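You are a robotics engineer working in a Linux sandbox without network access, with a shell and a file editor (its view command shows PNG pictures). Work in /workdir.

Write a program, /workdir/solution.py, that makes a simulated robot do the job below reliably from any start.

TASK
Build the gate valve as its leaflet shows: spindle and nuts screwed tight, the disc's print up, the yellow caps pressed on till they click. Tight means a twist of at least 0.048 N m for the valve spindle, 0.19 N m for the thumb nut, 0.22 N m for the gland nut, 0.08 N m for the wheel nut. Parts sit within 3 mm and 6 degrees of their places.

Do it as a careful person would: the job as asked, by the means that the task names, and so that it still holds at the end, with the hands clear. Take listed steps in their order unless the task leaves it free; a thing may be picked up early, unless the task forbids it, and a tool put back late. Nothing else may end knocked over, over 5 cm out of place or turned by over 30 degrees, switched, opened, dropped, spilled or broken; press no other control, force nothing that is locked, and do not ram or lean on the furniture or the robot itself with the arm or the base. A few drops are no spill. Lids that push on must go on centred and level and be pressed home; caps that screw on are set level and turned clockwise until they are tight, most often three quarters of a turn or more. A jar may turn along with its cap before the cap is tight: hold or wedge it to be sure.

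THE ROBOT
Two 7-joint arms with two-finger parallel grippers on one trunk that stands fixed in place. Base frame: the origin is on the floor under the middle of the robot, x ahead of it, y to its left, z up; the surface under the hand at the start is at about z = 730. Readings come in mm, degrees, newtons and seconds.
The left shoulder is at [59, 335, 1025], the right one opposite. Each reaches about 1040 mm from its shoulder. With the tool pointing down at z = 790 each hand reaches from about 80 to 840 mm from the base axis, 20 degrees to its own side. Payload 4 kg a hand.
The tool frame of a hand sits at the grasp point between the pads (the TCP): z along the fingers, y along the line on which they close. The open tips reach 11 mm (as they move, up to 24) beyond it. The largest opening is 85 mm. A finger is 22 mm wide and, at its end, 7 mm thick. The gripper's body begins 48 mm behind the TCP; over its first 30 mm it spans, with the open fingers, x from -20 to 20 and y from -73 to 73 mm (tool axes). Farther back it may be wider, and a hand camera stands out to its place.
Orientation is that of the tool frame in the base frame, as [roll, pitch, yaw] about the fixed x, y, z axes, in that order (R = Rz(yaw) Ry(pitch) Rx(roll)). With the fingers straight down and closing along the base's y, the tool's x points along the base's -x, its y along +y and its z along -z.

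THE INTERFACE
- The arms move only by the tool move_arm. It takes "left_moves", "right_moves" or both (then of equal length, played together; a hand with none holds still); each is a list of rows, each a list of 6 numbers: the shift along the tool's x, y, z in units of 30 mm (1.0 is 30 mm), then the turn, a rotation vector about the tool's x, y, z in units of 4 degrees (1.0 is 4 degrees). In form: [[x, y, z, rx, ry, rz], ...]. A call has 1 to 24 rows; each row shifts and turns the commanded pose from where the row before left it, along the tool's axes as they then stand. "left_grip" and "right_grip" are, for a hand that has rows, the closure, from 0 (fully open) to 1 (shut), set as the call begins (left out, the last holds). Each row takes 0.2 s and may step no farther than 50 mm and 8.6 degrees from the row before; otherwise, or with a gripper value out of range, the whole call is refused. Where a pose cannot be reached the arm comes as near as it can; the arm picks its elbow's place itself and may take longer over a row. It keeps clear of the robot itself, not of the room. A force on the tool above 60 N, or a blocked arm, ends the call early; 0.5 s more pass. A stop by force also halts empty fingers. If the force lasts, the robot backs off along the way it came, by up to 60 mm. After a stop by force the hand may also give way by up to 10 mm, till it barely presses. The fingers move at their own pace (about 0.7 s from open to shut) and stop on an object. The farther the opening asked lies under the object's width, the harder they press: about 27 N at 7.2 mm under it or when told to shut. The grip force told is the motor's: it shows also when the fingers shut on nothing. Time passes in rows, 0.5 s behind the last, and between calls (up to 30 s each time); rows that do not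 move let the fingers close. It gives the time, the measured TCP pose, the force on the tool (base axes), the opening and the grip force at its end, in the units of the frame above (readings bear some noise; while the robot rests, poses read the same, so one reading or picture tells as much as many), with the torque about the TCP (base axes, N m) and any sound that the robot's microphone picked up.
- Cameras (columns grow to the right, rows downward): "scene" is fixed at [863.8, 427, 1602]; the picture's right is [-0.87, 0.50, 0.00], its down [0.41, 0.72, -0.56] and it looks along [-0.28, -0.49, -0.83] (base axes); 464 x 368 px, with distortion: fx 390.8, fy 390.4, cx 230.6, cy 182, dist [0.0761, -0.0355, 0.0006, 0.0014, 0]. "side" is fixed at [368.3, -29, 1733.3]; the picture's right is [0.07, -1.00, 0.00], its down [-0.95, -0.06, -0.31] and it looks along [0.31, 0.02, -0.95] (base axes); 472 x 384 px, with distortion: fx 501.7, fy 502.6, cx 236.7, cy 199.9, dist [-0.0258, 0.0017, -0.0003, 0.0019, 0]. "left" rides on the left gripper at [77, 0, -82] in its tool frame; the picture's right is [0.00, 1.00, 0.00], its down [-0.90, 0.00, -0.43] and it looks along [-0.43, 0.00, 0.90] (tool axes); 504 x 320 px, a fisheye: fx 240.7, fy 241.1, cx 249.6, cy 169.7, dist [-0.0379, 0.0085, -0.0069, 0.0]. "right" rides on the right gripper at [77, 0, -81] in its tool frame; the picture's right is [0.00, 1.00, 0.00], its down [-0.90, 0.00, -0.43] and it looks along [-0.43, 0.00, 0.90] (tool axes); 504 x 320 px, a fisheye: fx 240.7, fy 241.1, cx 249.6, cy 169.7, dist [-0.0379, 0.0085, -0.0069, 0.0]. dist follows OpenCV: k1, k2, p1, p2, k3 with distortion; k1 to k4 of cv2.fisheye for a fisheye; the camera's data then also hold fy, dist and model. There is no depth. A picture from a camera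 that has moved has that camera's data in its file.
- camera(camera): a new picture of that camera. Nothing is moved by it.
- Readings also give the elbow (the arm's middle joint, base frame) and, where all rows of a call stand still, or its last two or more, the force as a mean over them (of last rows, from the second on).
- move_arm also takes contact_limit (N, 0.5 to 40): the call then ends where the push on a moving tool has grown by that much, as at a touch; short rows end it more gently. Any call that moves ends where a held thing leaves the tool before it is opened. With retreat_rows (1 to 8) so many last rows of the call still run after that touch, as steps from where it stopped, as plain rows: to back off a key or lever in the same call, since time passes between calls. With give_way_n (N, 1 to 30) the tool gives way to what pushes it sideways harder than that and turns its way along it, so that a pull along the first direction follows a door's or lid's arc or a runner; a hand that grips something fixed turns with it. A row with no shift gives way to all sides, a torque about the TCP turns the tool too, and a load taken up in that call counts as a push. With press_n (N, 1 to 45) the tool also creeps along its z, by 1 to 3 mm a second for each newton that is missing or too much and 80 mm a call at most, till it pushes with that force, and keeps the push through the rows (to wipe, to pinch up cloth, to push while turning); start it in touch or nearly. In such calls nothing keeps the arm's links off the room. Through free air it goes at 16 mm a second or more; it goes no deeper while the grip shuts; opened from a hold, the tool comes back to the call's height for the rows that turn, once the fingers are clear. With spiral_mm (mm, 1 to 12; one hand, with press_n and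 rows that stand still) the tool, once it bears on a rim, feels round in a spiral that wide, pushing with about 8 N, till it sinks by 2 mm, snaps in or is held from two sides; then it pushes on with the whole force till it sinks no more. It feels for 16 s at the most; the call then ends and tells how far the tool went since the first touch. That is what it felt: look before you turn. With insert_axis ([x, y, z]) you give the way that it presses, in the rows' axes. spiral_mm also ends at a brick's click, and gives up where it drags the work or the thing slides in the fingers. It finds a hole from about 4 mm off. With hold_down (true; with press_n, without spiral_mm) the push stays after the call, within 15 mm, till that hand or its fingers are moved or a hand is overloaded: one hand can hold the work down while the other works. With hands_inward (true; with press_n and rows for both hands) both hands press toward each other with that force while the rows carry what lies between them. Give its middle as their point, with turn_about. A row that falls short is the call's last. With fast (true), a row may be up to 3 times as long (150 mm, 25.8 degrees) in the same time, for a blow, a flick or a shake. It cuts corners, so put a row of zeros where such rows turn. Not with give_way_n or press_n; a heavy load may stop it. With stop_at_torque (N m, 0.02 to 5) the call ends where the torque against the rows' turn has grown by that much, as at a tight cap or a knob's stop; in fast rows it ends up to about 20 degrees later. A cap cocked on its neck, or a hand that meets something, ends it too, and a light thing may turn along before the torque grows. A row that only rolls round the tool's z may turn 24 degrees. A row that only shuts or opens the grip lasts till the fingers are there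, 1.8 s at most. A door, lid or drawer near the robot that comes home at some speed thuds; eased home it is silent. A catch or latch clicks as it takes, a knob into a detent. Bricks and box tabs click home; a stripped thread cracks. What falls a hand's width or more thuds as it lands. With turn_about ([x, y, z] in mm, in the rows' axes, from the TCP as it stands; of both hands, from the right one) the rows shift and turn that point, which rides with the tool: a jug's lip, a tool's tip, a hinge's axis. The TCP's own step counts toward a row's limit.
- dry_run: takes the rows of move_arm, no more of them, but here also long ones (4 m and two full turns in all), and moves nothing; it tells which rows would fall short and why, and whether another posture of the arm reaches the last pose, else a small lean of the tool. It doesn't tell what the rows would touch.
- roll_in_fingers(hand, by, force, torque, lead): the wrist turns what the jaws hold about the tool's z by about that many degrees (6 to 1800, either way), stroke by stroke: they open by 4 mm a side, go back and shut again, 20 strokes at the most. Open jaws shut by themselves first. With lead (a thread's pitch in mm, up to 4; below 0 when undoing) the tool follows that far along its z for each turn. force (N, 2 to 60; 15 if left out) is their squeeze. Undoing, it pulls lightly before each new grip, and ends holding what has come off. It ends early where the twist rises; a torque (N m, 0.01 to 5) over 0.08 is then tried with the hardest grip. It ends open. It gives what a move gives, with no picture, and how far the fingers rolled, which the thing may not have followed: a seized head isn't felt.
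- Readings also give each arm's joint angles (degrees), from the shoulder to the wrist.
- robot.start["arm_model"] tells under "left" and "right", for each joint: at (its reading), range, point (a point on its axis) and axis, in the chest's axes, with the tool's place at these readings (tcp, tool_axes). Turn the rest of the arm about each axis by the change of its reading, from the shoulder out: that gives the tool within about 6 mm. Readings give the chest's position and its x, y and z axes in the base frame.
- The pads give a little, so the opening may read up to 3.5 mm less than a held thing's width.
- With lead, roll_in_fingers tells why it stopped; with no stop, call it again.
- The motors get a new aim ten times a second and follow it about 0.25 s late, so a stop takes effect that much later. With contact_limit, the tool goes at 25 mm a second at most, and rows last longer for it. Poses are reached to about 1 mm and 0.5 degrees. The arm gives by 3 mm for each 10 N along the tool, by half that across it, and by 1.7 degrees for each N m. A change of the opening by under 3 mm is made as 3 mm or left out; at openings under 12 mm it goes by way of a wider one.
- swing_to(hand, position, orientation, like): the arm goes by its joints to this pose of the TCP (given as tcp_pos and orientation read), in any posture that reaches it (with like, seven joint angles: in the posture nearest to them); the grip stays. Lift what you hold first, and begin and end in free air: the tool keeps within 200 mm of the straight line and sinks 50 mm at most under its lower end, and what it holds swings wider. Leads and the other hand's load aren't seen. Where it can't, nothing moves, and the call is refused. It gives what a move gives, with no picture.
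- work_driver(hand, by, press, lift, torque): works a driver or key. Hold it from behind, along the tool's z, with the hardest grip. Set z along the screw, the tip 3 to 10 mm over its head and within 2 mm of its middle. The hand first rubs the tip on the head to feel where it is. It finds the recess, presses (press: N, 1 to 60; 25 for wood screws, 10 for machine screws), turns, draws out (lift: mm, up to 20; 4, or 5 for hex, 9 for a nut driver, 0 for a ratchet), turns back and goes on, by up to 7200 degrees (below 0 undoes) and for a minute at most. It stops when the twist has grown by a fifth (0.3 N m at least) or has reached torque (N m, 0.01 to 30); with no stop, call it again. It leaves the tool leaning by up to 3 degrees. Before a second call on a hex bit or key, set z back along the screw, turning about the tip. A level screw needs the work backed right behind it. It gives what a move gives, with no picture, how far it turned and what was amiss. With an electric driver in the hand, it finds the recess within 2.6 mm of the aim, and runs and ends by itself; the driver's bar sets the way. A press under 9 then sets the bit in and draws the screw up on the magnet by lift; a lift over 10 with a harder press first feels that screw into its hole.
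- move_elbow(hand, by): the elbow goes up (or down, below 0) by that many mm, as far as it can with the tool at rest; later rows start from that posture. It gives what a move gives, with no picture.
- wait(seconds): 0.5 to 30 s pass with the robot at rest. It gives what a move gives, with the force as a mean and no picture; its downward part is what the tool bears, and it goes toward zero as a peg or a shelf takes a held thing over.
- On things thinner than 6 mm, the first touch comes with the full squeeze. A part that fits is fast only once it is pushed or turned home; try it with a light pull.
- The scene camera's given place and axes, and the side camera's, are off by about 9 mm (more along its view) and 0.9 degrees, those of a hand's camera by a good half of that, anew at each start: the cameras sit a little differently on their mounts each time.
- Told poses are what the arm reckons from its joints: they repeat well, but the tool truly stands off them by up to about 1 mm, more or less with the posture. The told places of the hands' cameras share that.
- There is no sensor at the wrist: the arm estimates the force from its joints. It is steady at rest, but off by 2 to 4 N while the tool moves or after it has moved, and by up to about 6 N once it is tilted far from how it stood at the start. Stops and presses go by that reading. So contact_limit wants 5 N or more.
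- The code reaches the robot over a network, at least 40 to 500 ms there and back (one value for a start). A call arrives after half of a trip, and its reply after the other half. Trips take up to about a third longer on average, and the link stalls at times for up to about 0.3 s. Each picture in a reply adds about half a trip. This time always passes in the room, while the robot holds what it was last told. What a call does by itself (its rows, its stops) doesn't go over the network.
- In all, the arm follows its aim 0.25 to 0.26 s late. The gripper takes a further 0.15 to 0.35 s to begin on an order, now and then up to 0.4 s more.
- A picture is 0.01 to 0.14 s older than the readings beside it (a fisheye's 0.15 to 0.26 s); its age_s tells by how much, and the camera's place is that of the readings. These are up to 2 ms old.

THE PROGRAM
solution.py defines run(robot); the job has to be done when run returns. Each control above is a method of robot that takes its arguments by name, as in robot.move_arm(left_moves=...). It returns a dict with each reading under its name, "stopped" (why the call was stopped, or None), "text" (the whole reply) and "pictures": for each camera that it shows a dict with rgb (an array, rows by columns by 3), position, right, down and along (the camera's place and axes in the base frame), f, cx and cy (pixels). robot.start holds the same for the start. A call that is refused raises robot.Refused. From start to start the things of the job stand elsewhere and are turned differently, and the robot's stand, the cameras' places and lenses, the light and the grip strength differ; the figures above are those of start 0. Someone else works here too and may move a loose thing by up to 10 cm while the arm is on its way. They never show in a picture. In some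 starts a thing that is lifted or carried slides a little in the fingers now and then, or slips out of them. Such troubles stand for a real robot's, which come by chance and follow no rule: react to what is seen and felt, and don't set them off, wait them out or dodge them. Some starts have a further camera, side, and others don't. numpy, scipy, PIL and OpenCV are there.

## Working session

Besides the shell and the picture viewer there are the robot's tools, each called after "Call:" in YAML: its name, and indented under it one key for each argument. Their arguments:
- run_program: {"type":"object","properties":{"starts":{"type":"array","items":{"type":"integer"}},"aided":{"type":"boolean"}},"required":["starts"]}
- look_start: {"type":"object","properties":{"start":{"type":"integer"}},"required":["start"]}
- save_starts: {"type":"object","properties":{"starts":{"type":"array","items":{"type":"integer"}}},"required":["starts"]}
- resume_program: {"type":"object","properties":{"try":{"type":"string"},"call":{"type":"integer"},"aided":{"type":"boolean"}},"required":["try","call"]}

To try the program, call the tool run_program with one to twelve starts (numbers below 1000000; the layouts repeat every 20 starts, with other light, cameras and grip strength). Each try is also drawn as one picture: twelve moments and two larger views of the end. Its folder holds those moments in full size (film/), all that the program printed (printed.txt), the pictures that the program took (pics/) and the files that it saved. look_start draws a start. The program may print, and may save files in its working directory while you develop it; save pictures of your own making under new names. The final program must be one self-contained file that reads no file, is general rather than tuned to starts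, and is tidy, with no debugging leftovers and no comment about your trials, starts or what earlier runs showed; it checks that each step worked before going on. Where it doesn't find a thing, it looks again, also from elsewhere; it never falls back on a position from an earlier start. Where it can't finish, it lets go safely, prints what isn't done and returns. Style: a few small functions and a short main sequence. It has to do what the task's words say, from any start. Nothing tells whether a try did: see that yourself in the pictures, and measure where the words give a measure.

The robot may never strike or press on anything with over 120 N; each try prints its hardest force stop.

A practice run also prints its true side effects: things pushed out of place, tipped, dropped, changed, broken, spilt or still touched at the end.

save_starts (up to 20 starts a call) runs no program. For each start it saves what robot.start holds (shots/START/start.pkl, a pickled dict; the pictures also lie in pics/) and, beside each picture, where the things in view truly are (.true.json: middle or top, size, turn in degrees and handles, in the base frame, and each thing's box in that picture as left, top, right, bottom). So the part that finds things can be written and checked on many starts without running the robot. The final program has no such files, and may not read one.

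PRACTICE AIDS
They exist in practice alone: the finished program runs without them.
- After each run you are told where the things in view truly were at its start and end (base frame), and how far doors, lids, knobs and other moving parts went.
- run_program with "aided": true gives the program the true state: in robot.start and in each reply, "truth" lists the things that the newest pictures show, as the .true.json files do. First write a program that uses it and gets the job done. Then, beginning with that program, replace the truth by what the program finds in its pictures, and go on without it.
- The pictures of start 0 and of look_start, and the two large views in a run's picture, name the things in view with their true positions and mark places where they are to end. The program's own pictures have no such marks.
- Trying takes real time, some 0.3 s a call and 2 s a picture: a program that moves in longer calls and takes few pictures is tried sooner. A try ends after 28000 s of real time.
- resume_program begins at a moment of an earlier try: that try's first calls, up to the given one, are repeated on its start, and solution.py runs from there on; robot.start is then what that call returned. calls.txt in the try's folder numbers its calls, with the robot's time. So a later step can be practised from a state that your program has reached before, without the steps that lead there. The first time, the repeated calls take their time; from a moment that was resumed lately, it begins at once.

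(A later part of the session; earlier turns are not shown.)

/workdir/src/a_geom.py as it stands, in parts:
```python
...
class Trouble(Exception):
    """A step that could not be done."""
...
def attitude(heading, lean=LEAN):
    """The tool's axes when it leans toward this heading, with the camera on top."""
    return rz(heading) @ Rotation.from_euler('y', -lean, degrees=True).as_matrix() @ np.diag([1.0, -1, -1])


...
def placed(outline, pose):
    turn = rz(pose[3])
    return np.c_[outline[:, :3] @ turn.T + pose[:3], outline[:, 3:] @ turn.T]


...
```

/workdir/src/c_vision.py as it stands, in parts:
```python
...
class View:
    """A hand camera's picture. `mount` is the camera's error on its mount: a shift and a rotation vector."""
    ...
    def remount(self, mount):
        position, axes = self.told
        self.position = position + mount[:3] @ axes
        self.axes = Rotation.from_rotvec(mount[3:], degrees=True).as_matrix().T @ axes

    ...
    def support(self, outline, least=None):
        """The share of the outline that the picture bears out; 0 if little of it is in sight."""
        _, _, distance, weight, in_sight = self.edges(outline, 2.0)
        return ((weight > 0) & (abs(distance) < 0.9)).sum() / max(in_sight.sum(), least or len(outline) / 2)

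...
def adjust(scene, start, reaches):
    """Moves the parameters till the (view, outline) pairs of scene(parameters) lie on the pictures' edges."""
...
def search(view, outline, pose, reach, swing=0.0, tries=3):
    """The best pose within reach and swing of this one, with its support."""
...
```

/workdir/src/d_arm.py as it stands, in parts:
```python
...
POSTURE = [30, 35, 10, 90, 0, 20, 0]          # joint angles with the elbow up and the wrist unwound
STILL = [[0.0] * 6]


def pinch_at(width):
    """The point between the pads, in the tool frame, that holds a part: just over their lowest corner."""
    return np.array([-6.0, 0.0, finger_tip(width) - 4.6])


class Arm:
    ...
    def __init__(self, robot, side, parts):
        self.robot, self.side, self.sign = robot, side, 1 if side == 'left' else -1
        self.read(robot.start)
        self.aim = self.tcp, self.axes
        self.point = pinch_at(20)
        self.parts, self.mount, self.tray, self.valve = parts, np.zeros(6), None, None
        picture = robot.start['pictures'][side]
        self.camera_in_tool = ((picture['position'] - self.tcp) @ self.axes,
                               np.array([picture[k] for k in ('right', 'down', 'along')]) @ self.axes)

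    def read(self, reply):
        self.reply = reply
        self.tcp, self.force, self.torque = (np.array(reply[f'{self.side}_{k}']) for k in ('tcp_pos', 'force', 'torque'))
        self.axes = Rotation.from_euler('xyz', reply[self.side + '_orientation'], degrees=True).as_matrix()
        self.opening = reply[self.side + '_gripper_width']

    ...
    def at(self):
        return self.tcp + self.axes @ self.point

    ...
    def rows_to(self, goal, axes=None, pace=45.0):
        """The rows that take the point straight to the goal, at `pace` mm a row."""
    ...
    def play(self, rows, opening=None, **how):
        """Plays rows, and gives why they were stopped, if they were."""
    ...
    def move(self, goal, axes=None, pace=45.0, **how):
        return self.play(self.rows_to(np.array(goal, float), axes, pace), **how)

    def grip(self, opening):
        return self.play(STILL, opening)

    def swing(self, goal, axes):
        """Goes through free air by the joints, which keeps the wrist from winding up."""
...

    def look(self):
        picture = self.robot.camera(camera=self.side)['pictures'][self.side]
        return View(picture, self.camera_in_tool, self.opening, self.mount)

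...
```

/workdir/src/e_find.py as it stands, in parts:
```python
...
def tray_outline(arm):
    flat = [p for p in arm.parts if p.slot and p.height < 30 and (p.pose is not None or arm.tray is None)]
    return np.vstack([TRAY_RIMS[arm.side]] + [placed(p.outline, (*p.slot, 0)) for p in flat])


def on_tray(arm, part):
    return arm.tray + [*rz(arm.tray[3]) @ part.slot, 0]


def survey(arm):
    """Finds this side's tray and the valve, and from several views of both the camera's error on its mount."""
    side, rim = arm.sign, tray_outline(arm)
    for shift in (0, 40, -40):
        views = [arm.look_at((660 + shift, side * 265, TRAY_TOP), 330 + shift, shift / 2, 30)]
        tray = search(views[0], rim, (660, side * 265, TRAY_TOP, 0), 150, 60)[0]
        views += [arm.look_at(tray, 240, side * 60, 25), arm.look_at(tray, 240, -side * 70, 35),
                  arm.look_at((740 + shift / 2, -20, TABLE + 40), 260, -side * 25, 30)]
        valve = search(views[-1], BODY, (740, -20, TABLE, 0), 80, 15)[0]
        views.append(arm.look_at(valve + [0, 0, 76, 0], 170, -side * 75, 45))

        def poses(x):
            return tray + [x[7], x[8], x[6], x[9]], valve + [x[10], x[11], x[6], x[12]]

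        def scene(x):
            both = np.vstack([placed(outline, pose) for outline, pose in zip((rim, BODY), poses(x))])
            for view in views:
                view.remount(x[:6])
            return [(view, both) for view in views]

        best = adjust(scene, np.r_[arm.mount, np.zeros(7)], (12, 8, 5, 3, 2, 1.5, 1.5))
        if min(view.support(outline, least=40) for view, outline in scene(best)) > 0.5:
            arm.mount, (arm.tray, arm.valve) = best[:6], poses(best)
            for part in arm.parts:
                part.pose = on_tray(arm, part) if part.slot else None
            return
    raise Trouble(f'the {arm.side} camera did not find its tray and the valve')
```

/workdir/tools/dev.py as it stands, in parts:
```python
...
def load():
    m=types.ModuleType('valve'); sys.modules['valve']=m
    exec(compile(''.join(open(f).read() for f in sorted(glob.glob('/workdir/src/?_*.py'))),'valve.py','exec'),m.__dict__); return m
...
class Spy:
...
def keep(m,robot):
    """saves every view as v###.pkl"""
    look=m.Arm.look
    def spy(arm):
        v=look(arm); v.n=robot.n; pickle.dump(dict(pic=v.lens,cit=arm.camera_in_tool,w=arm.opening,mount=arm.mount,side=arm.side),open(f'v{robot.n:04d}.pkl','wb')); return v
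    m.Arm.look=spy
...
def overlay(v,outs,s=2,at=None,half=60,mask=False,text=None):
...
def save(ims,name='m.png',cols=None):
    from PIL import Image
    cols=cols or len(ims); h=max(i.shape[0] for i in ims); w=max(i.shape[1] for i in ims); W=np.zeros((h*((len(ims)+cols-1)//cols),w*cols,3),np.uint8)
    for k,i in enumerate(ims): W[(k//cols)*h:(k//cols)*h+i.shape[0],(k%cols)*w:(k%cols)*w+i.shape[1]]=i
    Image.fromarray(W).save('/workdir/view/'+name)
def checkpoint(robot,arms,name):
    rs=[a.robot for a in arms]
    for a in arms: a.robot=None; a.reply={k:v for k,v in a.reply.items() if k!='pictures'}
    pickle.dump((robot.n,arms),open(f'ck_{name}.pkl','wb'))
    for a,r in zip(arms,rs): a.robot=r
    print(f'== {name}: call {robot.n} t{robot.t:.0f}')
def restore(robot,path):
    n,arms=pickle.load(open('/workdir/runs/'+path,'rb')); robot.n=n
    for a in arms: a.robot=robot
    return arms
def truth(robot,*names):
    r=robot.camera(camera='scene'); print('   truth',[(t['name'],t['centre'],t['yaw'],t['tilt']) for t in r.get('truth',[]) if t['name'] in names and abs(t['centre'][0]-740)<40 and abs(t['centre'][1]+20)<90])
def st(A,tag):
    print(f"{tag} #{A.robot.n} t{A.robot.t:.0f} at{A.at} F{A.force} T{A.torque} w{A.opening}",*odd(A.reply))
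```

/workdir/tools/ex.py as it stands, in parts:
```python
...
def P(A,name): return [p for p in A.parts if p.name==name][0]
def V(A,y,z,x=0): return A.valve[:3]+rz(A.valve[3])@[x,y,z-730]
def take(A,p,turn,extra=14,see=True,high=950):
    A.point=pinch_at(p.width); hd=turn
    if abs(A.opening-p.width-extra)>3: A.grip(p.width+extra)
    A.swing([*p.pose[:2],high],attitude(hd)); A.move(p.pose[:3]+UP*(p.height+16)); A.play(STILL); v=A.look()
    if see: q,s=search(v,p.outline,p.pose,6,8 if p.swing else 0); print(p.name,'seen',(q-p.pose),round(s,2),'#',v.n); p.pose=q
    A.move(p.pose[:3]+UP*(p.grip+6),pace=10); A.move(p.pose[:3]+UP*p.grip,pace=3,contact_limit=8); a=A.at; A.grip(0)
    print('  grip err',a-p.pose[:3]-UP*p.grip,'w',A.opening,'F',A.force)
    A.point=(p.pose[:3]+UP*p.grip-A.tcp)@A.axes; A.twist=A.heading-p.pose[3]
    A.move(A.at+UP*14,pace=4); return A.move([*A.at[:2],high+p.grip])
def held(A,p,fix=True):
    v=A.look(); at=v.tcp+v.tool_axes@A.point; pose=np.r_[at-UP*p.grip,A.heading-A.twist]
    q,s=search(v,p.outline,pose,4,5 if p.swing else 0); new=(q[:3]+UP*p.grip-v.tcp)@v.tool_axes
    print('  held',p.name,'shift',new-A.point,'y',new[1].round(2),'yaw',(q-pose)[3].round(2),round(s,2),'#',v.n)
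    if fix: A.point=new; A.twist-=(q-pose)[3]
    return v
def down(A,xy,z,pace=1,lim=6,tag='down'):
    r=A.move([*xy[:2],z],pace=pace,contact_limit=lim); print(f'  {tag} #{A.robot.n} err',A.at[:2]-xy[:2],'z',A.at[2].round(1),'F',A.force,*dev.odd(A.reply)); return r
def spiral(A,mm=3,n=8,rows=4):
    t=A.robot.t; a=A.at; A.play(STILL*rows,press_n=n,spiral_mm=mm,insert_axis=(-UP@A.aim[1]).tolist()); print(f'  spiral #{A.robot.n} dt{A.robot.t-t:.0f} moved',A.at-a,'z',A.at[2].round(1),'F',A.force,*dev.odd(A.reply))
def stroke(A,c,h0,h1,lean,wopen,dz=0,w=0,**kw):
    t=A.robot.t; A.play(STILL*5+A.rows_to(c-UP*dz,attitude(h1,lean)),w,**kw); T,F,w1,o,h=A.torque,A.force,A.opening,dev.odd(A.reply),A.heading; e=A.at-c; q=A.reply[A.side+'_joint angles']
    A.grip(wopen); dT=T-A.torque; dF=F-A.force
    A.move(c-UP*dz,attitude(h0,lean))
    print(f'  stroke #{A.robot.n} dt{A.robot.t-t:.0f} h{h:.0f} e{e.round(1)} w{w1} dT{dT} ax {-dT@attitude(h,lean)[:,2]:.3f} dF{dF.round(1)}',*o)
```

```bash
cd /workdir/src && python3 - <<'E'
s=open('d_arm.py').read()
i=s.index('    def look(self):')
s=s[:i]+'''    def travel(self, goal, heading, hang=0.0, lean=LEAN):
        """Goes up, across over everything with a load that hangs so far down, and down to the goal."""
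        high, axes = np.array([goal[0], goal[1], CRUISE + hang]), attitude(heading, lean)
        rows = self.rows_to(np.r_[self.at[:2], high[2]]) if self.at[2] < high[2] - 20 else []
        if self.play(rows + self.rows_to(high, axes)):
            return self.reply['stopped']
        self.swing(high, axes)
        return self.reply['stopped'] or self.move(goal[:3], axes)

    def look(self):
        picture = self.robot.camera(camera=self.side)['pictures'][self.side]
        return View(picture, self.camera_in_tool, self.opening, self.mount)

    def look_at(self, target, height, heading, lean):
        """A picture with the fingers at that height and the target clear of them."""
        axes = attitude(heading, lean)
        position, camera_axes = self.camera_in_tool
        sight, lens = axes @ (camera_axes[2] - 0.15 * camera_axes[1]), axes @ (position - self.point)
        goal = np.array(target[:3]) - lens + sight * (height + lens[2] - target[2]) / sight[2]
        rows = self.rows_to(np.r_[self.at[:2], height]) if self.at[2] < height - 20 else []
        self.play(rows + self.rows_to(goal, axes) + STILL)
        return self.look()


'''
s=s.replace("STILL = [[0.0] * 6]","STILL = [[0.0] * 6]\nCRUISE = 985.0                                # a height well over the finished valve")
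open('d_arm.py','w').write(s)
s=open('e_find.py').read()
i=s.index('def survey(arm)')
s=s[:i]+'''def calibrate(arm, views, tray, valve):
    """Fits the camera's error on its mount, the tray and the valve to all views at once. Tells if they agree."""
    rim = tray_outline(arm)

    def poses(x):
        return tray + [x[6], x[7], 0, x[8]], valve + [x[9], x[10], 0, x[11]]

    def scene(x):
        both = np.vstack([placed(outline, pose) for outline, pose in zip((rim, BODY), poses(x))])
        for view in views:
            view.remount(x[:6])
        return [(view, both) for view in views]

    best = adjust(scene, np.r_[arm.mount, np.zeros(6)], (12, 8, 5, 3, 2, 1.5, 1.5))
    if min(view.support(outline, least=40) for view, outline in scene(best)) < 0.5:
        return False
    arm.mount, (arm.tray, arm.valve) = best[:6], poses(best)
    return True


def survey(arm):
    """Finds this side's tray and the valve."""
    side = arm.sign
    for shift in (0, 40, -40):
        middle = (660 + shift, side * 265, TRAY_TOP, 0)
        views = [arm.look_at(middle, 980, shift / 2, 30)]
        tray = search(views[0], tray_outline(arm), middle, 150, 60)[0]
        views += [arm.look_at(tray, 895, side * 55, 25), arm.look_at(tray, 895, -side * 75, 35)]
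        views.append(arm.look_at((740 + shift / 2, -20, TABLE + 40), 895, -side * 80, 45))
        views.append(arm.look_at((740 + shift / 2, -20, TABLE + 40), 895, side * 15, 30))
        valve = search(views[-1], BODY, (740, -20, TABLE, 0), 80, 15)[0]
        if calibrate(arm, views, tray, valve):
            for part in arm.parts:
                part.pose = on_tray(arm, part) if part.slot else None
            return
    raise Trouble(f'the {arm.side} camera did not find its tray and the valve')


'''
open('e_find.py','w').write(s)
s=open('/workdir/tools/ex.py').read()
s=s.replace("A.swing([*p.pose[:2],high],attitude(hd)); A.move(p.pose[:3]+UP*(p.height+16));","A.travel(p.pose[:3]+UP*(p.height+16),hd);").replace("A.move(A.at+UP*14,pace=4); return A.move([*A.at[:2],high+p.grip])","return A.move(A.at+UP*14,pace=4)")
s+='''
def park(A): A.travel([520,A.sign*340,CRUISE],0)
def recal(A,run,ns):
    views=[dev.view(m,f'/workdir/runs/{run}/v{n:04d}.pkl',np.zeros(6)) for n in ns]; A.mount=np.zeros(6); t,v=A.tray.copy(),A.valve.copy(); t[2]=748; v[2]=730
    print(calibrate(A,views,t,v),A.mount,A.tray,A.valve)
    for p in A.parts:
        if p.slot: p.pose=on_tray(A,p)
'''
open('/workdir/tools/ex.py','w').write(s)
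E
cat > /workdir/solution.py <<'E'
import sys; sys.path.insert(0,'/workdir/tools')
from ex import *
def run(robot):
    robot=dev.Spy(robot); dev.keep(m,robot)
    arms=L,R=dev.restore(robot,'014_start0/ck_spin1.pkl')
    recal(L,'014_start0',(26,29,32,35,38)); recal(R,'014_start0',(7,10,13,16))
    L.move(V(L,0,832),attitude(-27)); L.grip(30); L.move(V(L,0,940)); L.play(STILL); v=L.look(); print('top',v.n)
    L.move(V(L,0,940,-30)); L.play(STILL); v=L.look()
    L.move(V(L,0,940),attitude(-90)); L.play(STILL); v=L.look(); L.valve,s=fit([v],BODY,L.valve); print(L.valve,s)
    dev.truth(robot,'valve spindle','gate wedge')
    p=P(L,'gasket'); take(L,p,p.pose[3]-90)
    L.travel(V(L,0,935),-90); held(L,p); L.move(V(L,0,853),attitude(L.valve[3]+L.twist),pace=20); L.play(STILL); v=held(L,p); print(fit([v],BODY,L.valve))
    dev.checkpoint(robot,arms,'gasket0')
    L.move(V(L,0,850),attitude(L.valve[3]+L.twist)); down(L,V(L,0,0),835); L.look()
    L.grip(72); st(L,'rel'); L.move(V(L,0,940)); L.play(STILL); L.look()
    dev.truth(robot,'valve spindle','bonnet gasket')
    dev.checkpoint(robot,arms,'gasket1')
E
```

```text
(no output)
```

Call:
resume_program:
  try: "014_start0"
  call: 136
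  aided: true

```text
start 0: the program ran to its end; ended at 398 s after 37 calls; force stops 1, the hardest at 70 N; side effects: none; picture: runs/015_start0/film.png
truly, at the start (base frame, mm): gate wedge middle [735.0, 276.0, 785.0], turned -96.0 degrees; thrust washer middle [724.0, 163.0, 757.0], turned -96.0 degrees; bonnet gasket middle [571.0, 238.0, 758.0], turned -96.0 degrees; valve bonnet middle [621.0, 33.0, 762.0], turned -76.0 degrees; bonnet washer middle [744.0, -276.0, 757.0], turned -110.0 degrees; bonnet washer middle [692.0, -257.0, 757.0], turned -110.0 degrees; packing ring middle [660.0, 283.0, 757.0], turned -96.0 degrees; packing ring middle [654.0, 229.0, 757.0], turned -96.0 degrees; packing ring middle [648.0, 176.0, 757.0], turned -96.0 degrees; packing gland middle [640.0, -238.0, 754.0], turned -110.0 degrees; spare handwheel middle [611.0, -122.0, 734.0], turned -49.0 degrees; wheel disc middle [622.0, -288.0, 757.0], turned -110.0 degrees; valve spindle middle [730.0, 216.0, 807.0], turned -96.0 degrees; thumb nut middle [725.0, -326.0, 755.0], turned -110.0 degrees; stud cap middle [706.0, -377.0, 755.0], turned -110.0 degrees; thumb nut middle [673.0, -307.0, 755.0], turned -110.0 degrees
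truly, at the end (base frame, mm): gate wedge middle [740.0, -20.0, 787.0], turned -90.0 degrees; thrust washer middle [724.0, 163.0, 757.0], turned -96.0 degrees; bonnet gasket middle [739.0, -21.0, 809.0], turned -90.0 degrees; valve bonnet middle [603.0, 46.0, 762.0], turned -81.0 degrees; bonnet washer middle [744.0, -276.0, 757.0], turned -110.0 degrees; bonnet washer middle [692.0, -257.0, 757.0], turned -110.0 degrees; packing ring middle [660.0, 283.0, 757.0], turned -96.0 degrees; packing ring middle [654.0, 229.0, 757.0], turned -96.0 degrees; packing ring middle [648.0, 176.0, 757.0], turned -96.0 degrees; packing gland middle [640.0, -238.0, 754.0], turned -110.0 degrees; spare handwheel middle [611.0, -122.0, 734.0], turned -49.0 degrees; wheel disc middle [622.0, -288.0, 757.0], turned -110.0 degrees; valve spindle middle [740.0, -20.0, 865.0], turned -90.0 degrees; thumb nut middle [725.0, -326.0, 755.0], turned -110.0 degrees; stud cap middle [706.0, -377.0, 755.0], turned -110.0 degrees; thumb nut middle [673.0, -307.0, 755.0], turned -110.0 degrees
True [ 0.75 -4.14  2.49 -0.25 -0.4  -0.26] [646.24 231.13 748.    -6.27] [740.86 -19.62 730.    -0.08]
True [ 0.47  4.33  4.16 -0.33  0.15  0.01] [ 644.4  -297.32  748.    -20.27] [739.64 -20.6  730.     0.01]
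top 141
[740.64 -19.51 730.     0.03] 0.9158878504672897
   truth [('gate wedge', [740.0, -20.0, 787.0], -90.0, 0), ('valve spindle', [740.0, -20.0, 865.0], -90.0, 0)]
gasket seen [ 0.03 -0.04  0.   -0.06] 1.0 # 154
  grip err [-0.19  0.24  0.32] w 58.1 F [-2.2 -0.2  4.6]
  held gasket shift [0.79 0.56 0.62] y 0.33 yaw -0.02 0.84 # 162
  held gasket shift [ 0.1  -0.01  0.08] y 0.33 yaw 0.0 0.89 # 165
(array([740.76, -19.71, 730.  ,   0.03]), np.float64(0.4485981308411215))
== gasket0: call 165 t387
  down #167 err [-0.29 -0.54] z 835.1 F [-4.9 -1.4  4.9]
rel #169 t394 at[740.93 -18.83 834.59] F[-1.   1.2  2.6] T[ 0.08 -0.29 -0.11] w72.2
   truth [('bonnet gasket', [739.0, -21.0, 809.0], -90.0, 0), ('valve spindle', [740.0, -20.0, 865.0], -90.0, 0)]
== gasket1: call 173 t397
```

```bash
cd /workdir/tools; cat > sh.py <<'E'
# sh.py run scale half x y z cols n...   crops of saved views about a point
import dev,sys,numpy as np,glob; m=dev.load()
run=sys.argv[1]; s=int(sys.argv[2]); half=int(sys.argv[3]); at=np.array(sys.argv[4:7],float); cols=int(sys.argv[7])
fs=[f'/workdir/runs/{run}/v{int(n):04d}.pkl' for n in sys.argv[8:]] or sorted(glob.glob(f'/workdir/runs/{run}/v*.pkl'))
dev.save([dev.overlay(dev.view(m,f),[],s,at if half else None,half,text=f[-8:-4]) for f in fs],'m.png',cols)
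E
ls ../runs/015_start0/ | tr '\n' ' '; python3 sh.py 015_start0 2 110 740.7 -19.6 900 4 141 144 147 162 165 168 172
```

```text
calls.txt ck_gasket0.pkl ck_gasket1.pkl film film.png log.txt pics printed.txt solution.py v0141.pkl v0144.pkl v0147.pkl v0154.pkl v0162.pkl v0165.pkl v0168.pkl v0172.pkl 
```

View /workdir/view/m.png

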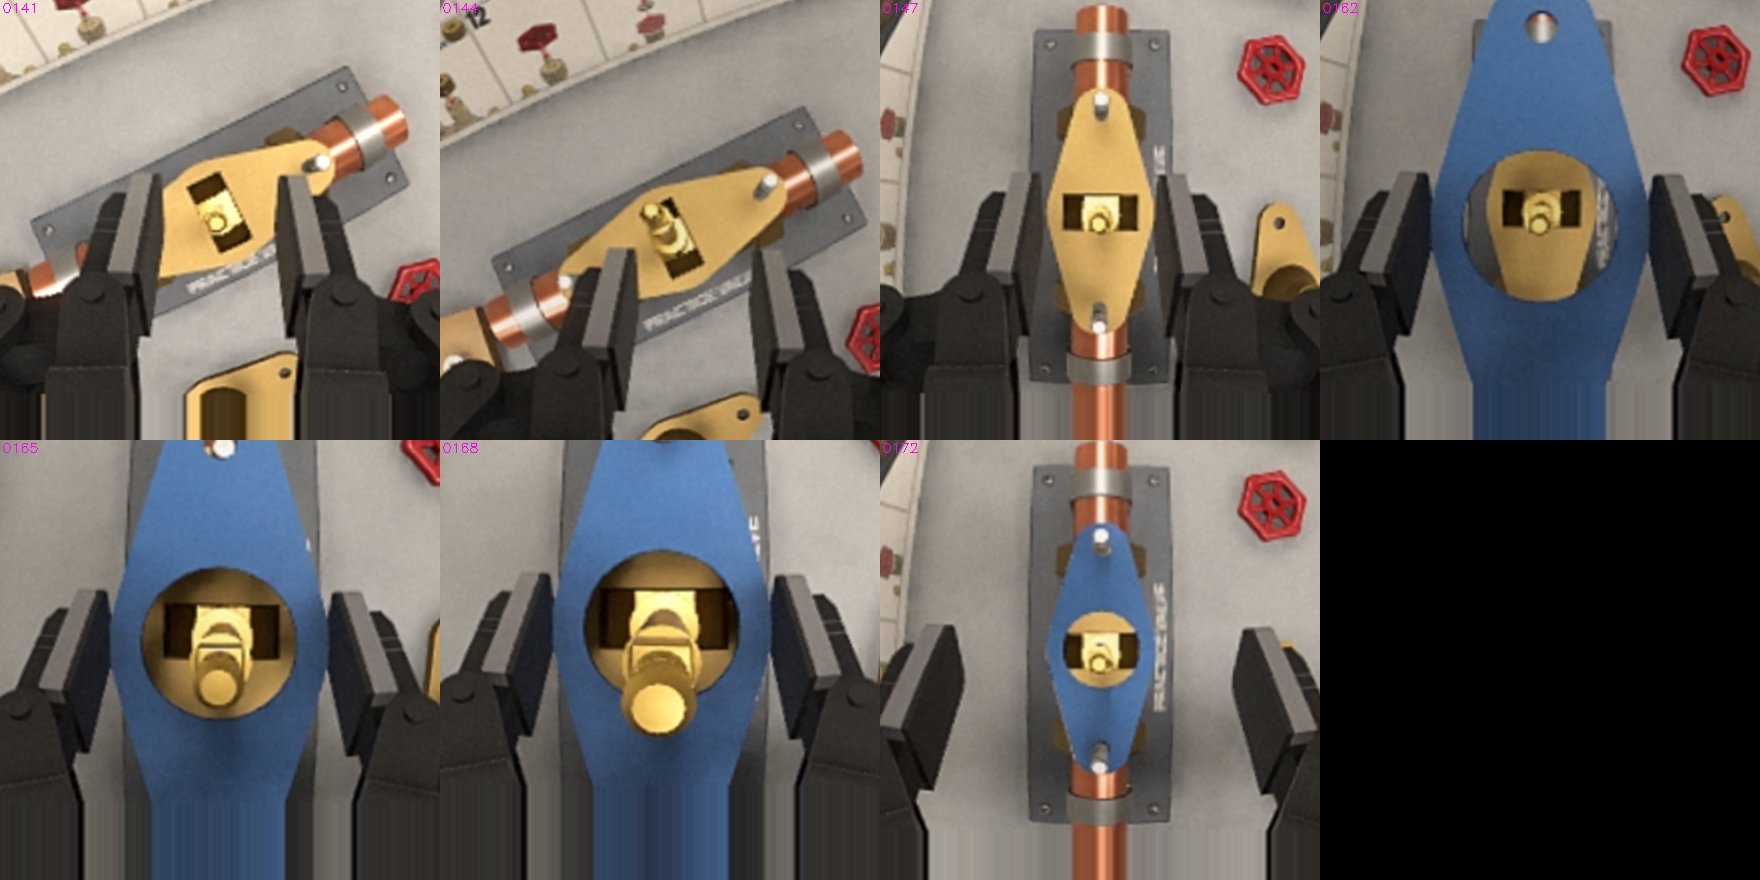

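```bash
cat >> /workdir/tools/ex.py <<'E'
def tip(A,h):
    A.travel(V(A,0,934),h); A.play(STILL); v=A.look(); q,s=search(v,arc(2.5,0),np.r_[V(A,0,924),0],5); print('tip',q[:2]-A.valve[:2],s,'#',v.n,'tcp diff',v.tcp-A.tcp); return q
def stud(A,y,h,z=856):
    A.travel(V(A,y,z),h); A.play(STILL); v=A.look(); q,s=search(v,arc(3,0),np.r_[V(A,y,846),0],3); print('stud',q[:2]-V(A,y,0)[:2],s,'#',v.n,'tcp diff',v.tcp-A.tcp); return q
def put(A,p,c,h,rim,end,pace2=4,sp=3):
    A.travel([*c[:2],rim+8+p.grip],h,p.grip); A.play(STILL); held(A,p); A.move([*c[:2],rim+3+p.grip]); print('  pre',A.at[:2]-c[:2])
    if down(A,c,max(rim-4,end)+p.grip) and A.at[2]-p.grip>rim-2.5: spiral(A,sp)
    elif end<rim-4 and down(A,c,end+p.grip,pace2): pass
    print('  foot z',(A.at[2]-p.grip).round(1))
def free(A,p,z=940,extra=14):
    A.grip(p.width+extra); st(A,'  rel'); A.move([*A.at[:2],z]); A.play(STILL); v=A.look(); print('  after #',v.n)
E
cat > /workdir/solution.py <<'E'
import sys; sys.path.insert(0,'/workdir/tools')
from ex import *
def run(robot):
    robot=dev.Spy(robot); dev.keep(m,robot)
    arms=L,R=dev.restore(robot,'015_start0/ck_gasket1.pkl')
    L.point=pinch_at(22); L.grip(36); t=tip(L,-27)
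    p=P(L,'thrust washer'); take(L,p,-15); put(L,p,t,-27,924,885,1.5); free(L,p)
    dev.truth(robot,'valve spindle','thrust washer'); dev.checkpoint(robot,arms,'thrust')
    t=tip(L,-27)
    p=P(L,'bonnet'); take(L,p,p.pose[3]-27)
    L.travel([*t[:2],932+p.grip],-27,p.grip); held(L,p); L.move([*t[:2],930+p.grip],attitude(L.valve[3]+L.twist))
    dev.checkpoint(robot,arms,'bonnet0')
    down(L,t,895+p.grip,3); L.look(); down(L,t,872+p.grip,1); down(L,V(L,0,0),850+p.grip,1); held(L,p); down(L,V(L,0,0),840+p.grip,1); down(L,V(L,0,0),807+p.grip,2)
    free(L,p); dev.truth(robot,'valve spindle','thrust washer','valve bonnet'); park(L); dev.checkpoint(robot,arms,'bonnet')
    R.point=pinch_at(18); R.grip(31); R.studs=[stud(R,54,-18),stud(R,-54,45)]
    for k,h in((0,-18),(1,45)):
        p=P(R,f'washer {k+1}'); take(R,p,15); put(R,p,R.studs[k],h,846,828); free(R,p,870,10)
    dev.truth(robot,'bonnet washer'); dev.checkpoint(robot,arms,'washers')
E
```

```text
(no output)
```

Call:
resume_program:
  try: "015_start0"
  call: 173
  aided: true

```text
start 0: the program ran to its end; ended at 594 s after 119 calls; force stops 0; side effects: none; picture: runs/016_start0/film.png
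truly, at the start (base frame, mm): gate wedge middle [735.0, 276.0, 785.0], turned -96.0 degrees; thrust washer middle [724.0, 163.0, 757.0], turned -96.0 degrees; bonnet gasket middle [571.0, 238.0, 758.0], turned -96.0 degrees; valve bonnet middle [621.0, 33.0, 762.0], turned -76.0 degrees; bonnet washer middle [744.0, -276.0, 757.0], turned -110.0 degrees; bonnet washer middle [692.0, -257.0, 757.0], turned -110.0 degrees; packing ring middle [660.0, 283.0, 757.0], turned -96.0 degrees; packing ring middle [654.0, 229.0, 757.0], turned -96.0 degrees; packing ring middle [648.0, 176.0, 757.0], turned -96.0 degrees; packing gland middle [640.0, -238.0, 754.0], turned -110.0 degrees; spare handwheel middle [611.0, -122.0, 734.0], turned -49.0 degrees; wheel disc middle [622.0, -288.0, 757.0], turned -110.0 degrees; valve spindle middle [730.0, 216.0, 807.0], turned -96.0 degrees; thumb nut middle [725.0, -326.0, 755.0], turned -110.0 degrees; stud cap middle [706.0, -377.0, 755.0], turned -110.0 degrees; thumb nut middle [673.0, -307.0, 755.0], turned -110.0 degrees
truly, at the end (base frame, mm): thrust washer middle [740.0, -20.0, 835.0], turned -95.0 degrees; bonnet gasket middle [739.0, -21.0, 809.0], turned -90.0 degrees; valve bonnet middle [740.0, -19.0, 843.0], turned -90.0 degrees; bonnet washer middle [740.0, -75.0, 821.0], turned -89.0 degrees; bonnet washer middle [740.0, 33.0, 821.0], turned -153.0 degrees; packing ring middle [660.0, 283.0, 757.0], turned -96.0 degrees; packing ring middle [654.0, 229.0, 757.0], turned -96.0 degrees; packing ring middle [648.0, 176.0, 757.0], turned -96.0 degrees; packing gland middle [640.0, -238.0, 754.0], turned -110.0 degrees; spare handwheel middle [611.0, -122.0, 734.0], turned -49.0 degrees; wheel disc middle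 [622.0, -288.0, 757.0], turned -110.0 degrees; valve spindle middle [740.0, -20.0, 865.0], turned -90.0 degrees; thumb nut middle [725.0, -326.0, 755.0], turned -110.0 degrees; stud cap middle [706.0, -377.0, 755.0], turned -110.0 degrees; thumb nut middle [673.0, -307.0, 755.0], turned -110.0 degrees; stud cap middle [655.0, -358.0, 755.0], turned -110.0 degrees
0)]
== thrust: call 201 t441
tip [-0.98  0.31] 0.9375 # 206 tcp diff [-0.37  1.32 -0.08]
bonnet seen [-0.54 -0.04  0.    0.51] 0.89 # 212
  grip err [-0.08  0.25  0.13] w 25.5 F [-0.3  1.3  2.5]
  held bonnet shift [0.57 0.59 0.44] y 0.68 yaw -0.28 0.77 # 220
== bonnet0: call 221 t471
  down #222 err [ 0.26 -0.3 ] z 953.0 F [-1.3  2.3 -0.5]
  down #224 err [ 0.16 -0.4 ] z 936.6 F [ 0.2  0.8 -6.3] stopped in row 18 (left hand): the force on the tool changed by as much as was asked; the commanded pose now lies on the row's line, as far along as the tool got
  down #226 err [ 0.28 -0.29] z 907.9 F [-1.3  1.7 -3.1]
  held bonnet shift [-0.11  0.07 -0.08] y 0.75 yaw 0.13 0.77 # 227
  down #228 err [-0.27 -0.79] z 897.7 F [-0.1  2.  -4. ]
  down #229 err [-0.16 -0.47] z 869.0 F [-0.4  0.1 -0.3] stopped in row 17 (left hand): the force on the tool changed by as much as was asked; the commanded pose now lies on the row's line, as far along as the tool got
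  rel #230 t498 at[740.66 -19.96 867.72] F[-1.6  1.2  1.7] T[-0.12 -0.25 -0.1 ] w40.3
  after # 233
   truth [('thrust washer', [740.0, -20.0, 835.0], -95.0, 0), ('valve bonnet', [740.0, -19.0, 843.0], -90.0, 0), ('valve spindle', [740.0, -20.0, 865.0], -90.0, 0)]
== bonnet: call 237 t510
stud [-1.03 -0.11] 1.0 # 243 tcp diff [-1.71 -0.45 -0.46]
stud [-0.43 -0.14] 1.0 # 248 tcp diff [-0.82 -1.15 -0.26]
washer 1 seen [-0.41 -0.19  0.    0.  ] 1.0 # 253
  grip err [-0.57  0.11 -0.32] w 18.1 F [-1.3 -2.2  1.2]
  held washer 1 shift [ 1.32 -0.34  1.03] y 0.02 yaw 0.0 1.0 # 262
  pre [ 0.07 -0.25]
  down #264 err [1.19 0.09] z 843.2 F [ 1.6 -2.9  0.2] stopped in row 8 (right hand): the force on the tool changed by as much as was asked; the commanded pose now lies on the row's line, as far along as the tool got
  down #265 err [1.1  0.21] z 832.6 F [ 4. -2.  1.]
  foot z 831.4
  rel #266 t559 at[739.8   33.6  832.82] F[-2.2 -3.8 -1. ] T[ 0.38 -0.22  0.63] w28.1
  after # 269
washer 2 seen [-0.23 -0.31  0.    0.  ] 1.0 # 275
  grip err [ 0.17 -0.53 -0.22] w 18.1 F [-1.3 -1.8  1.3]
  held washer 2 shift [1.25 0.42 0.98] y 0.03 yaw 0.0 0.91 # 284
  pre [-0.58  0.31]
  down #286 err [0.38 0.45] z 843.7 F [ 0.7 -1.2  2.8]
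  down #287 err [0.58 0.65] z 829.0 F [0.5 0.5 2.9]
  foot z 827.8
  rel #288 t591 at[739.16 -74.98 828.73] F[-3.8 -2.3  0.1] T[ 0.16 -0.23 -0.24] w28.1
  after # 291
   truth [('bonnet washer', [740.0, -75.0, 821.0], -89.0, 0), ('bonnet washer', [740.0, 33.0, 821.0], -153.0, 0)]
== washers: call 292 t593
```

```bash
cd /workdir/tools; cat > tv7.py <<'E'
import pickle,re,glob,numpy as np
from scipy.spatial.transform import Rotation as Rot
np.set_printoptions(suppress=True,precision=3)
for d in sorted(glob.glob('/workdir/runs/01[3-6]*')):
    last={}; out={'left':[],'right':[]}
    for l in open(d+'/log.txt'):
        g=re.match(r'(\d+) t\S+ \w+ (left|right) .* p (\S+ \S+ \S+) o (\S+ \S+ \S+) F',l)
        if g: last[g[2]]=(np.array(g[3].split(),float),Rot.from_euler('xyz',np.array(g[4].split(),float),degrees=True).as_matrix())
        g=re.match(r'(\d+) camera (left|right)',l)
        if g and g[2] in last:
            c=pickle.load(open(f'{d}/v{int(g[1]):04d}.pkl','rb'))['pic']; p,R=last[g[2]]
            out[g[2]].append(np.r_[(c['position']-p)@R,c['along']@R,(c['right']@R)[0]])
    for s,o in out.items():
        if o: print(d[-12:],s,len(o),np.median(o,0),np.std(o,0)[:4])
E
python3 tv7.py; head -20 ../runs/016_start0/printed.txt | cut -c1-150
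```

```text
/013_start19 left 12 [ 77.283   0.604 -80.876  -0.43   -0.001   0.903   0.   ] [0.328 0.412 0.229 0.001]
/013_start19 right 14 [ 77.169  -0.096 -80.375  -0.43   -0.      0.903   0.001] [0.277 0.36  0.235 0.001]
s/013_start3 left 12 [ 77.094  -0.388 -81.191  -0.431  -0.001   0.902   0.   ] [0.246 0.244 0.178 0.001]
s/013_start3 right 14 [ 76.528  -0.514 -81.244  -0.431  -0.001   0.902  -0.   ] [0.239 0.221 0.161 0.001]
s/013_start8 left 12 [ 77.227  -0.076 -81.073  -0.431   0.001   0.902   0.   ] [0.187 0.298 0.196 0.001]
s/013_start8 right 14 [ 76.928  -0.563 -80.878  -0.432  -0.      0.902   0.   ] [0.179 0.197 0.178 0.001]
s/014_start0 left 11 [ 76.487  -0.376 -81.435  -0.431   0.      0.902   0.002] [0.378 0.24  0.228 0.001]
s/014_start0 right 6 [ 76.247  -0.157 -81.211  -0.431   0.      0.903   0.001] [0.222 0.442 0.208 0.   ]
s/015_start0 left 8 [ 76.494   0.054 -81.57   -0.43   -0.      0.903   0.002] [0.233 0.252 0.36  0.001]
s/016_start0 left 10 [ 76.496  -0.386 -81.581  -0.43   -0.      0.903   0.002] [0.114 0.129 0.163 0.   ]
s/016_start0 right 8 [ 76.11    0.14  -81.356  -0.431  -0.      0.903   0.001] [0.118 0.371 0.112 0.   ]
tip [ 0.18 -0.07] 0.875 # 179 tcp diff [-0.3   0.92 -0.33]
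thrust washer seen [-0.16 -0.04  0.    0.  ] 1.0 # 184
  grip err [-0.16  0.09  0.1 ] w 21.5 F [0.1 1.9 2.9]
  held thrust washer shift [0.96 0.48 0.75] y 0.28 yaw 0.0 0.86 # 193
  pre [0.53 0.1 ]
  down #195 err [0.24 0.02] z 921.5 F [0.9 2.7 5.1]
  down #196 err [-0.13  0.01] z 887.5 F [-1.6  1.3  3.7]
  foot z 886.0
  rel #197 t438 at[740.69 -19.58 887.64] F[-1.8  1.   3.5] T[-0.01 -0.17 -0.11] w36.6
  after # 200
   truth [('thrust washer', [740.0, -19.0, 835.0], -95.0, 0), ('valve spindle', [740.0, -20.0, 865.0], -90.0, 0)]
== thrust: call 201 t441
tip [-0.98  0.31] 0.9375 # 206 tcp diff [-0.37  1.32 -0.08]
bonnet seen [-0.54 -0.04  0.    0.51] 0.89 # 212
  grip err [-0.08  0.25  0.13] w 25.5 F [-0.3  1.3  2.5]
  held bonnet shift [0.57 0.59 0.44] y 0.68 yaw -0.28 0.77 # 220
== bonnet0: call 221 t471
  down #222 err [ 0.26 -0.3 ] z 953.0 F [-1.3  2.3 -0.5]
  down #224 err [ 0.16 -0.4 ] z 936.6 F [ 0.2  0.8 -6.3] stopped in row 18 (left hand): the force on the tool changed by as much as was asked; the com
  down #226 err [ 0.28 -0.29] z 907.9 F [-1.3  1.7 -3.1]
```

```bash
cd /workdir/src && python3 - <<'E'
s=open('d_arm.py').read()
i=s.index("        picture = robot.start['pictures'][side]"); j=s.index('    def read(')
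s=s[:i]+"        self.camera_places = []\n        self.note_camera(robot.start['pictures'][side])\n\n"+s[j:]
s=s.replace('''    def look(self):
        picture = self.robot.camera(camera=self.side)['pictures'][self.side]
''','''    def note_camera(self, picture):
        """Keeps the median of the camera's told place in the tool frame: its position and its axes."""
        told = [picture['position'] - self.tcp] + [picture[k] for k in ('right', 'down', 'along')]
        self.camera_places.append(np.array(told) @ self.axes)
        place = np.median(self.camera_places, axis=0)
        self.camera_in_tool = place[0], place[1:]

    def look(self):
        picture = self.robot.camera(camera=self.side)['pictures'][self.side]
        self.note_camera(picture)
''')
open('d_arm.py','w').write(s)
E
cat > /workdir/solution.py <<'E'
import sys; sys.path.insert(0,'/workdir/tools')
from ex import *
def run(robot):
    robot=dev.Spy(robot); dev.keep(m,robot)
    arms=L,R=dev.restore(robot,'016_start0/ck_washers.pkl')
    for A,c in((L,[76.5,-.3,-81.5]),(R,[76.15,0,-81.3])): A.camera_places=[np.vstack([c,A.camera_in_tool[1]])]*5
    p=P(R,'thumb nut 2'); take(R,p,15); put(R,p,R.studs[1],90,846,820,1)
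    dev.truth(robot,'thumb nut'); dev.checkpoint(robot,arms,'nut0')
    c=R.at; c[:2]=R.studs[1][:2]
    for k in range(8):
        stroke(R,c,90,8,38,34,.3); c=c-UP*.3
        if k%2: dev.truth(robot,'thumb nut')
    dev.checkpoint(robot,arms,'nut1')
E
```

```text
(no output)
```

Call:
resume_program:
  try: "016_start0"
  call: 292
  aided: true

```text
start 0: the program ran to its end; ended at 695 s after 47 calls; force stops 0; side effects: none; picture: runs/017_start0/film.png
truly, at the start (base frame, mm): gate wedge middle [735.0, 276.0, 785.0], turned -96.0 degrees; thrust washer middle [724.0, 163.0, 757.0], turned -96.0 degrees; bonnet gasket middle [571.0, 238.0, 758.0], turned -96.0 degrees; valve bonnet middle [621.0, 33.0, 762.0], turned -76.0 degrees; bonnet washer middle [744.0, -276.0, 757.0], turned -110.0 degrees; bonnet washer middle [692.0, -257.0, 757.0], turned -110.0 degrees; packing ring middle [660.0, 283.0, 757.0], turned -96.0 degrees; packing ring middle [654.0, 229.0, 757.0], turned -96.0 degrees; packing ring middle [648.0, 176.0, 757.0], turned -96.0 degrees; packing gland middle [640.0, -238.0, 754.0], turned -110.0 degrees; spare handwheel middle [611.0, -122.0, 734.0], turned -49.0 degrees; wheel disc middle [622.0, -288.0, 757.0], turned -110.0 degrees; valve spindle middle [730.0, 216.0, 807.0], turned -96.0 degrees; thumb nut middle [725.0, -326.0, 755.0], turned -110.0 degrees; stud cap middle [706.0, -377.0, 755.0], turned -110.0 degrees; thumb nut middle [673.0, -307.0, 755.0], turned -110.0 degrees
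truly, at the end (base frame, mm): gate wedge middle [740.0, -20.0, 787.0], turned -90.0 degrees; thrust washer middle [740.0, -20.0, 835.0], turned -95.0 degrees; bonnet gasket middle [739.0, -21.0, 809.0], turned -90.0 degrees; valve bonnet middle [740.0, -19.0, 843.0], turned -90.0 degrees; bonnet washer middle [740.0, -75.0, 821.0], turned -89.0 degrees; bonnet washer middle [740.0, 33.0, 821.0], turned -153.0 degrees; packing ring middle [660.0, 283.0, 757.0], turned -96.0 degrees; packing ring middle [654.0, 229.0, 757.0], turned -96.0 degrees; packing ring middle [648.0, 176.0, 757.0], turned -96.0 degrees; packing gland middle [640.0, -238.0, 754.0], turned -110.0 degrees; spare handwheel middle [611.0, -122.0, 734.0], turned -49.0 degrees; wheel disc middle [622.0, -288.0, 757.0], turned -110.0 degrees; valve spindle middle [740.0, -20.0, 865.0], turned -90.0 degrees; thumb nut middle [740.0, -74.0, 834.0], turned 26.0 degrees; stud cap middle [706.0, -377.0, 755.0], turned -110.0 degrees; thumb nut middle [673.0, -307.0, 755.0], turned -110.0 degrees
thumb nut 2 seen [-0.05 -0.13  0.    0.  ] 0.92 # 298
  grip err [-0.11 -0.13  0.66] w 24.8 F [-2.3 -3.1 -0.1]
  held thumb nut 2 shift [-0.1   0.35 -0.07] y 0.34 yaw 0.0 0.88 # 307
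  pre [-0.17 -0.19]
  down #309 err [0.27 0.48] z 851.9 F [-1.4 -1.1  1.8]
  down #310 err [0.79 0.01] z 839.7 F [ 0.8 -0.8  2.1] stopped in row 19 (right hand): the force on the tool changed by as much as was asked; the commanded pose now lies on the row's line, as far along as the tool got
  foot z 829.7
   truth [('thumb nut', [740.0, -74.0, 836.0], -36.0, 0)]
== nut0: call 311 t626
  stroke #314 dt8 h8 e[ 0.   0.1 -0.5] w24.8 dT[ 0.06 -0.12  0.1 ] ax 0.052 dF[ 2.3 -0.2  0.4]
  stroke #317 dt8 h8 e[ 0.1  0.2 -1. ] w24.8 dT[0.   0.06 0.  ] ax -0.005 dF[0.  0.7 0.5]
   truth [('thumb nut', [740.0, -74.0, 836.0], 159.0, 0)]
  stroke #321 dt9 h8 e[ 0.1  0.2 -1. ] w24.4 dT[-0.07 -0.12 -0.08] ax -0.010 dF[-0.8  1.5  0. ]
  stroke #324 dt8 h8 e[0.5 0.2 0.1] w24.4 dT[ 0.3  -0.15  0.2 ] ax -0.012 dF[ 0.  -2.1  1.6]
   truth [('thumb nut', [740.0, -74.0, 835.0], -5.0, 0)]
  stroke #328 dt9 h8 e[-0.5 -0.1 -0.8] w24.8 dT[-0.02 -0.23  0.03] ax 0.055 dF[-0.4  0.3  0.2]
  stroke #331 dt8 h8 e[ 0.5  0.3 -0.2] w24.8 dT[0.13 0.14 0.17] ax 0.043 dF[ 0.1 -0.4  0.9]
   truth [('thumb nut', [740.0, -74.0, 835.0], -168.0, 0)]
  stroke #335 dt9 h8 e[ 0.1  0.1 -0.3] w24.4 dT[0.04 0.   0.02] ax -0.009 dF[0.3 0.9 0.6]
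  stroke #338 dt8 h8 e[ 0.2 -0.1  0.3] w24.4 dT[0.14 0.09 0.03] ax -0.069 dF[0.8 1.7 0.8]
   truth [('thumb nut', [740.0, -74.0, 834.0], 26.0, 0)]
== nut1: call 339 t694
```

```bash
cd /workdir; python3 - <<'E'
s=open('tools/ex.py').read()
s=s.replace("""print(f'  stroke #{A.robot.n} dt{A.robot.t-t:.0f} h{h:.0f} e{e.round(1)} w{w1} dT{dT} ax {-dT@attitude(h,lean)[:,2]:.3f} dF{dF.round(1)}',*o)""",
"""print(f'  #{A.robot.n} h{h:.0f} w{w1} dTz {dT[2]:.2f} ax {-dT@attitude(h,lean)[:,2]:.3f} abs {-T@attitude(h,lean)[:,2]:.3f} dF {np.linalg.norm(dF):.0f}',*[x[:90] for x in o])""")
open('tools/ex.py','w').write(s)
s=open('tools/dev.py').read()
s=s.replace("print('   truth',[(t['name'],t['centre'],t['yaw'],t['tilt'])","print('   truth',[(t['name'][-8:],*[int(c) for c in t['centre']],int(t['yaw']),t['tilt'])")
open('tools/dev.py','w').write(s)
E
cat > /workdir/solution.py <<'E'
import sys; sys.path.insert(0,'/workdir/tools')
from ex import *
def run(robot):
    robot=dev.Spy(robot); dev.keep(m,robot)
    arms=L,R=dev.restore(robot,'017_start0/ck_nut1.pkl')
    c=np.r_[R.studs[1][:2],837.3]
    for k in range(23):
        dz=.29 if k<18 else 0
        stroke(R,c,90,8,38,34,dz,**(dict(stop_at_torque=0.15) if 3<k<8 else {})); c=c-UP*dz
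        if k in(8,15,17,18,19,20,22): dev.truth(robot,'thumb nut')
    dev.checkpoint(robot,arms,'nut2')
E
```

```text
(no output)
```

Call:
resume_program:
  try: "017_start0"
  call: 339
  aided: true

```text
start 0: the program ran to its end; ended at 890 s after 76 calls; force stops 0; side effects: none; picture: runs/018_start0/film.png
truly, at the start (base frame, mm): gate wedge middle [735.0, 276.0, 785.0], turned -96.0 degrees; thrust washer middle [724.0, 163.0, 757.0], turned -96.0 degrees; bonnet gasket middle [571.0, 238.0, 758.0], turned -96.0 degrees; valve bonnet middle [621.0, 33.0, 762.0], turned -76.0 degrees; bonnet washer middle [744.0, -276.0, 757.0], turned -110.0 degrees; bonnet washer middle [692.0, -257.0, 757.0], turned -110.0 degrees; packing ring middle [660.0, 283.0, 757.0], turned -96.0 degrees; packing ring middle [654.0, 229.0, 757.0], turned -96.0 degrees; packing ring middle [648.0, 176.0, 757.0], turned -96.0 degrees; packing gland middle [640.0, -238.0, 754.0], turned -110.0 degrees; spare handwheel middle [611.0, -122.0, 734.0], turned -49.0 degrees; wheel disc middle [622.0, -288.0, 757.0], turned -110.0 degrees; valve spindle middle [730.0, 216.0, 807.0], turned -96.0 degrees; thumb nut middle [725.0, -326.0, 755.0], turned -110.0 degrees; stud cap middle [706.0, -377.0, 755.0], turned -110.0 degrees; thumb nut middle [673.0, -307.0, 755.0], turned -110.0 degrees
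truly, at the end (base frame, mm): bonnet gasket middle [739.0, -21.0, 809.0], turned -90.0 degrees; valve bonnet middle [740.0, -19.0, 843.0], turned -90.0 degrees; bonnet washer middle [740.0, -75.0, 821.0], turned -90.0 degrees; bonnet washer middle [740.0, 33.0, 821.0], turned -153.0 degrees; packing ring middle [660.0, 283.0, 757.0], turned -96.0 degrees; packing ring middle [654.0, 229.0, 757.0], turned -96.0 degrees; packing ring middle [648.0, 176.0, 757.0], turned -96.0 degrees; packing gland middle [640.0, -238.0, 754.0], turned -110.0 degrees; spare handwheel middle [611.0, -122.0, 734.0], turned -49.0 degrees; wheel disc middle [622.0, -288.0, 757.0], turned -110.0 degrees; valve spindle middle [740.0, -20.0, 865.0], turned -90.0 degrees; thumb nut middle [740.0, -74.0, 829.0], turned -53.0 degrees; stud cap middle [706.0, -377.0, 755.0], turned -110.0 degrees; thumb nut middle [673.0, -307.0, 755.0], turned -110.0 degrees; stud cap middle [655.0, -358.0, 755.0], turned -110.0 degrees; gland nut middle [571.0, -300.0, 758.0], turned -105.0 degrees
  #342 h8 w24.8 dTz -0.03 ax -0.034 abs 0.085 dF 0
  #345 h8 w24.8 dTz 0.04 ax -0.172 abs -0.007 dF 4
  #348 h8 w24.1 dTz -0.12 ax -0.022 abs 0.039 dF 2
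  #351 h8 w24.4 dTz 0.05 ax 0.079 abs 0.059 dF 2
  #354 h8 w24.8 dTz 0.02 ax -0.007 abs 0.029 dF 0
  #357 h29 w24.4 dTz -0.02 ax -0.046 abs 0.171 dF 2 stopped in row 14 (right hand): the torque grew by the amount asked; the commanded pose is
  #360 h18 w24.1 dTz 0.10 ax -0.063 abs 0.082 dF 2 stopped in row 15 (right hand): the torque grew by the amount asked; the commanded pose is
  #363 h34 w24.8 dTz -0.05 ax -0.011 abs 0.136 dF 1 stopped in row 13 (right hand): the torque grew by the amount asked; the commanded pose is
  #366 h8 w24.4 dTz -0.17 ax -0.076 abs -0.157 dF 3
   truth [('humb nut', 740, -74, 832, 82, 0)]
  #370 h8 w24.4 dTz 0.04 ax 0.005 abs -0.032 dF 0
  #373 h8 w24.8 dTz 0.16 ax 0.052 abs 0.084 dF 2
  #376 h8 w24.8 dTz -0.04 ax -0.063 abs -0.043 dF 2
  #379 h8 w24.1 dTz 0.04 ax -0.041 abs 0.075 dF 1
  #382 h8 w24.4 dTz 0.03 ax 0.027 abs 0.039 dF 1
  #385 h8 w24.4 dTz 0.03 ax 0.022 abs 0.217 dF 0
  #388 h8 w24.8 dTz 0.23 ax 0.046 abs 0.169 dF 2
   truth [('humb nut', 740, -74, 830, -145, 0)]
  #392 h8 w24.1 dTz 0.15 ax -0.036 abs -0.003 dF 5
  #395 h8 w24.4 dTz -0.01 ax 0.046 abs 0.072 dF 2
   truth [('humb nut', 740, -74, 829, 54, 0)]
  #399 h8 w24.8 dTz -0.11 ax -0.101 abs 0.050 dF 3
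   truth [('humb nut', 740, -74, 829, -30, 0)]
  #403 h8 w24.8 dTz 0.10 ax 0.135 abs 0.288 dF 2
   truth [('humb nut', 740, -74, 829, -52, 0)]
  #407 h8 w24.8 dTz 0.12 ax 0.167 abs 0.247 dF 1
   truth [('humb nut', 740, -74, 829, -52, 0)]
  #411 h8 w24.8 dTz 0.02 ax 0.071 abs 0.325 dF 1
  #414 h8 w24.8 dTz 0.21 ax -0.081 abs 0.173 dF 3
   truth [('humb nut', 740, -74, 829, -53, 0)]
== nut2: call 415 t890
```

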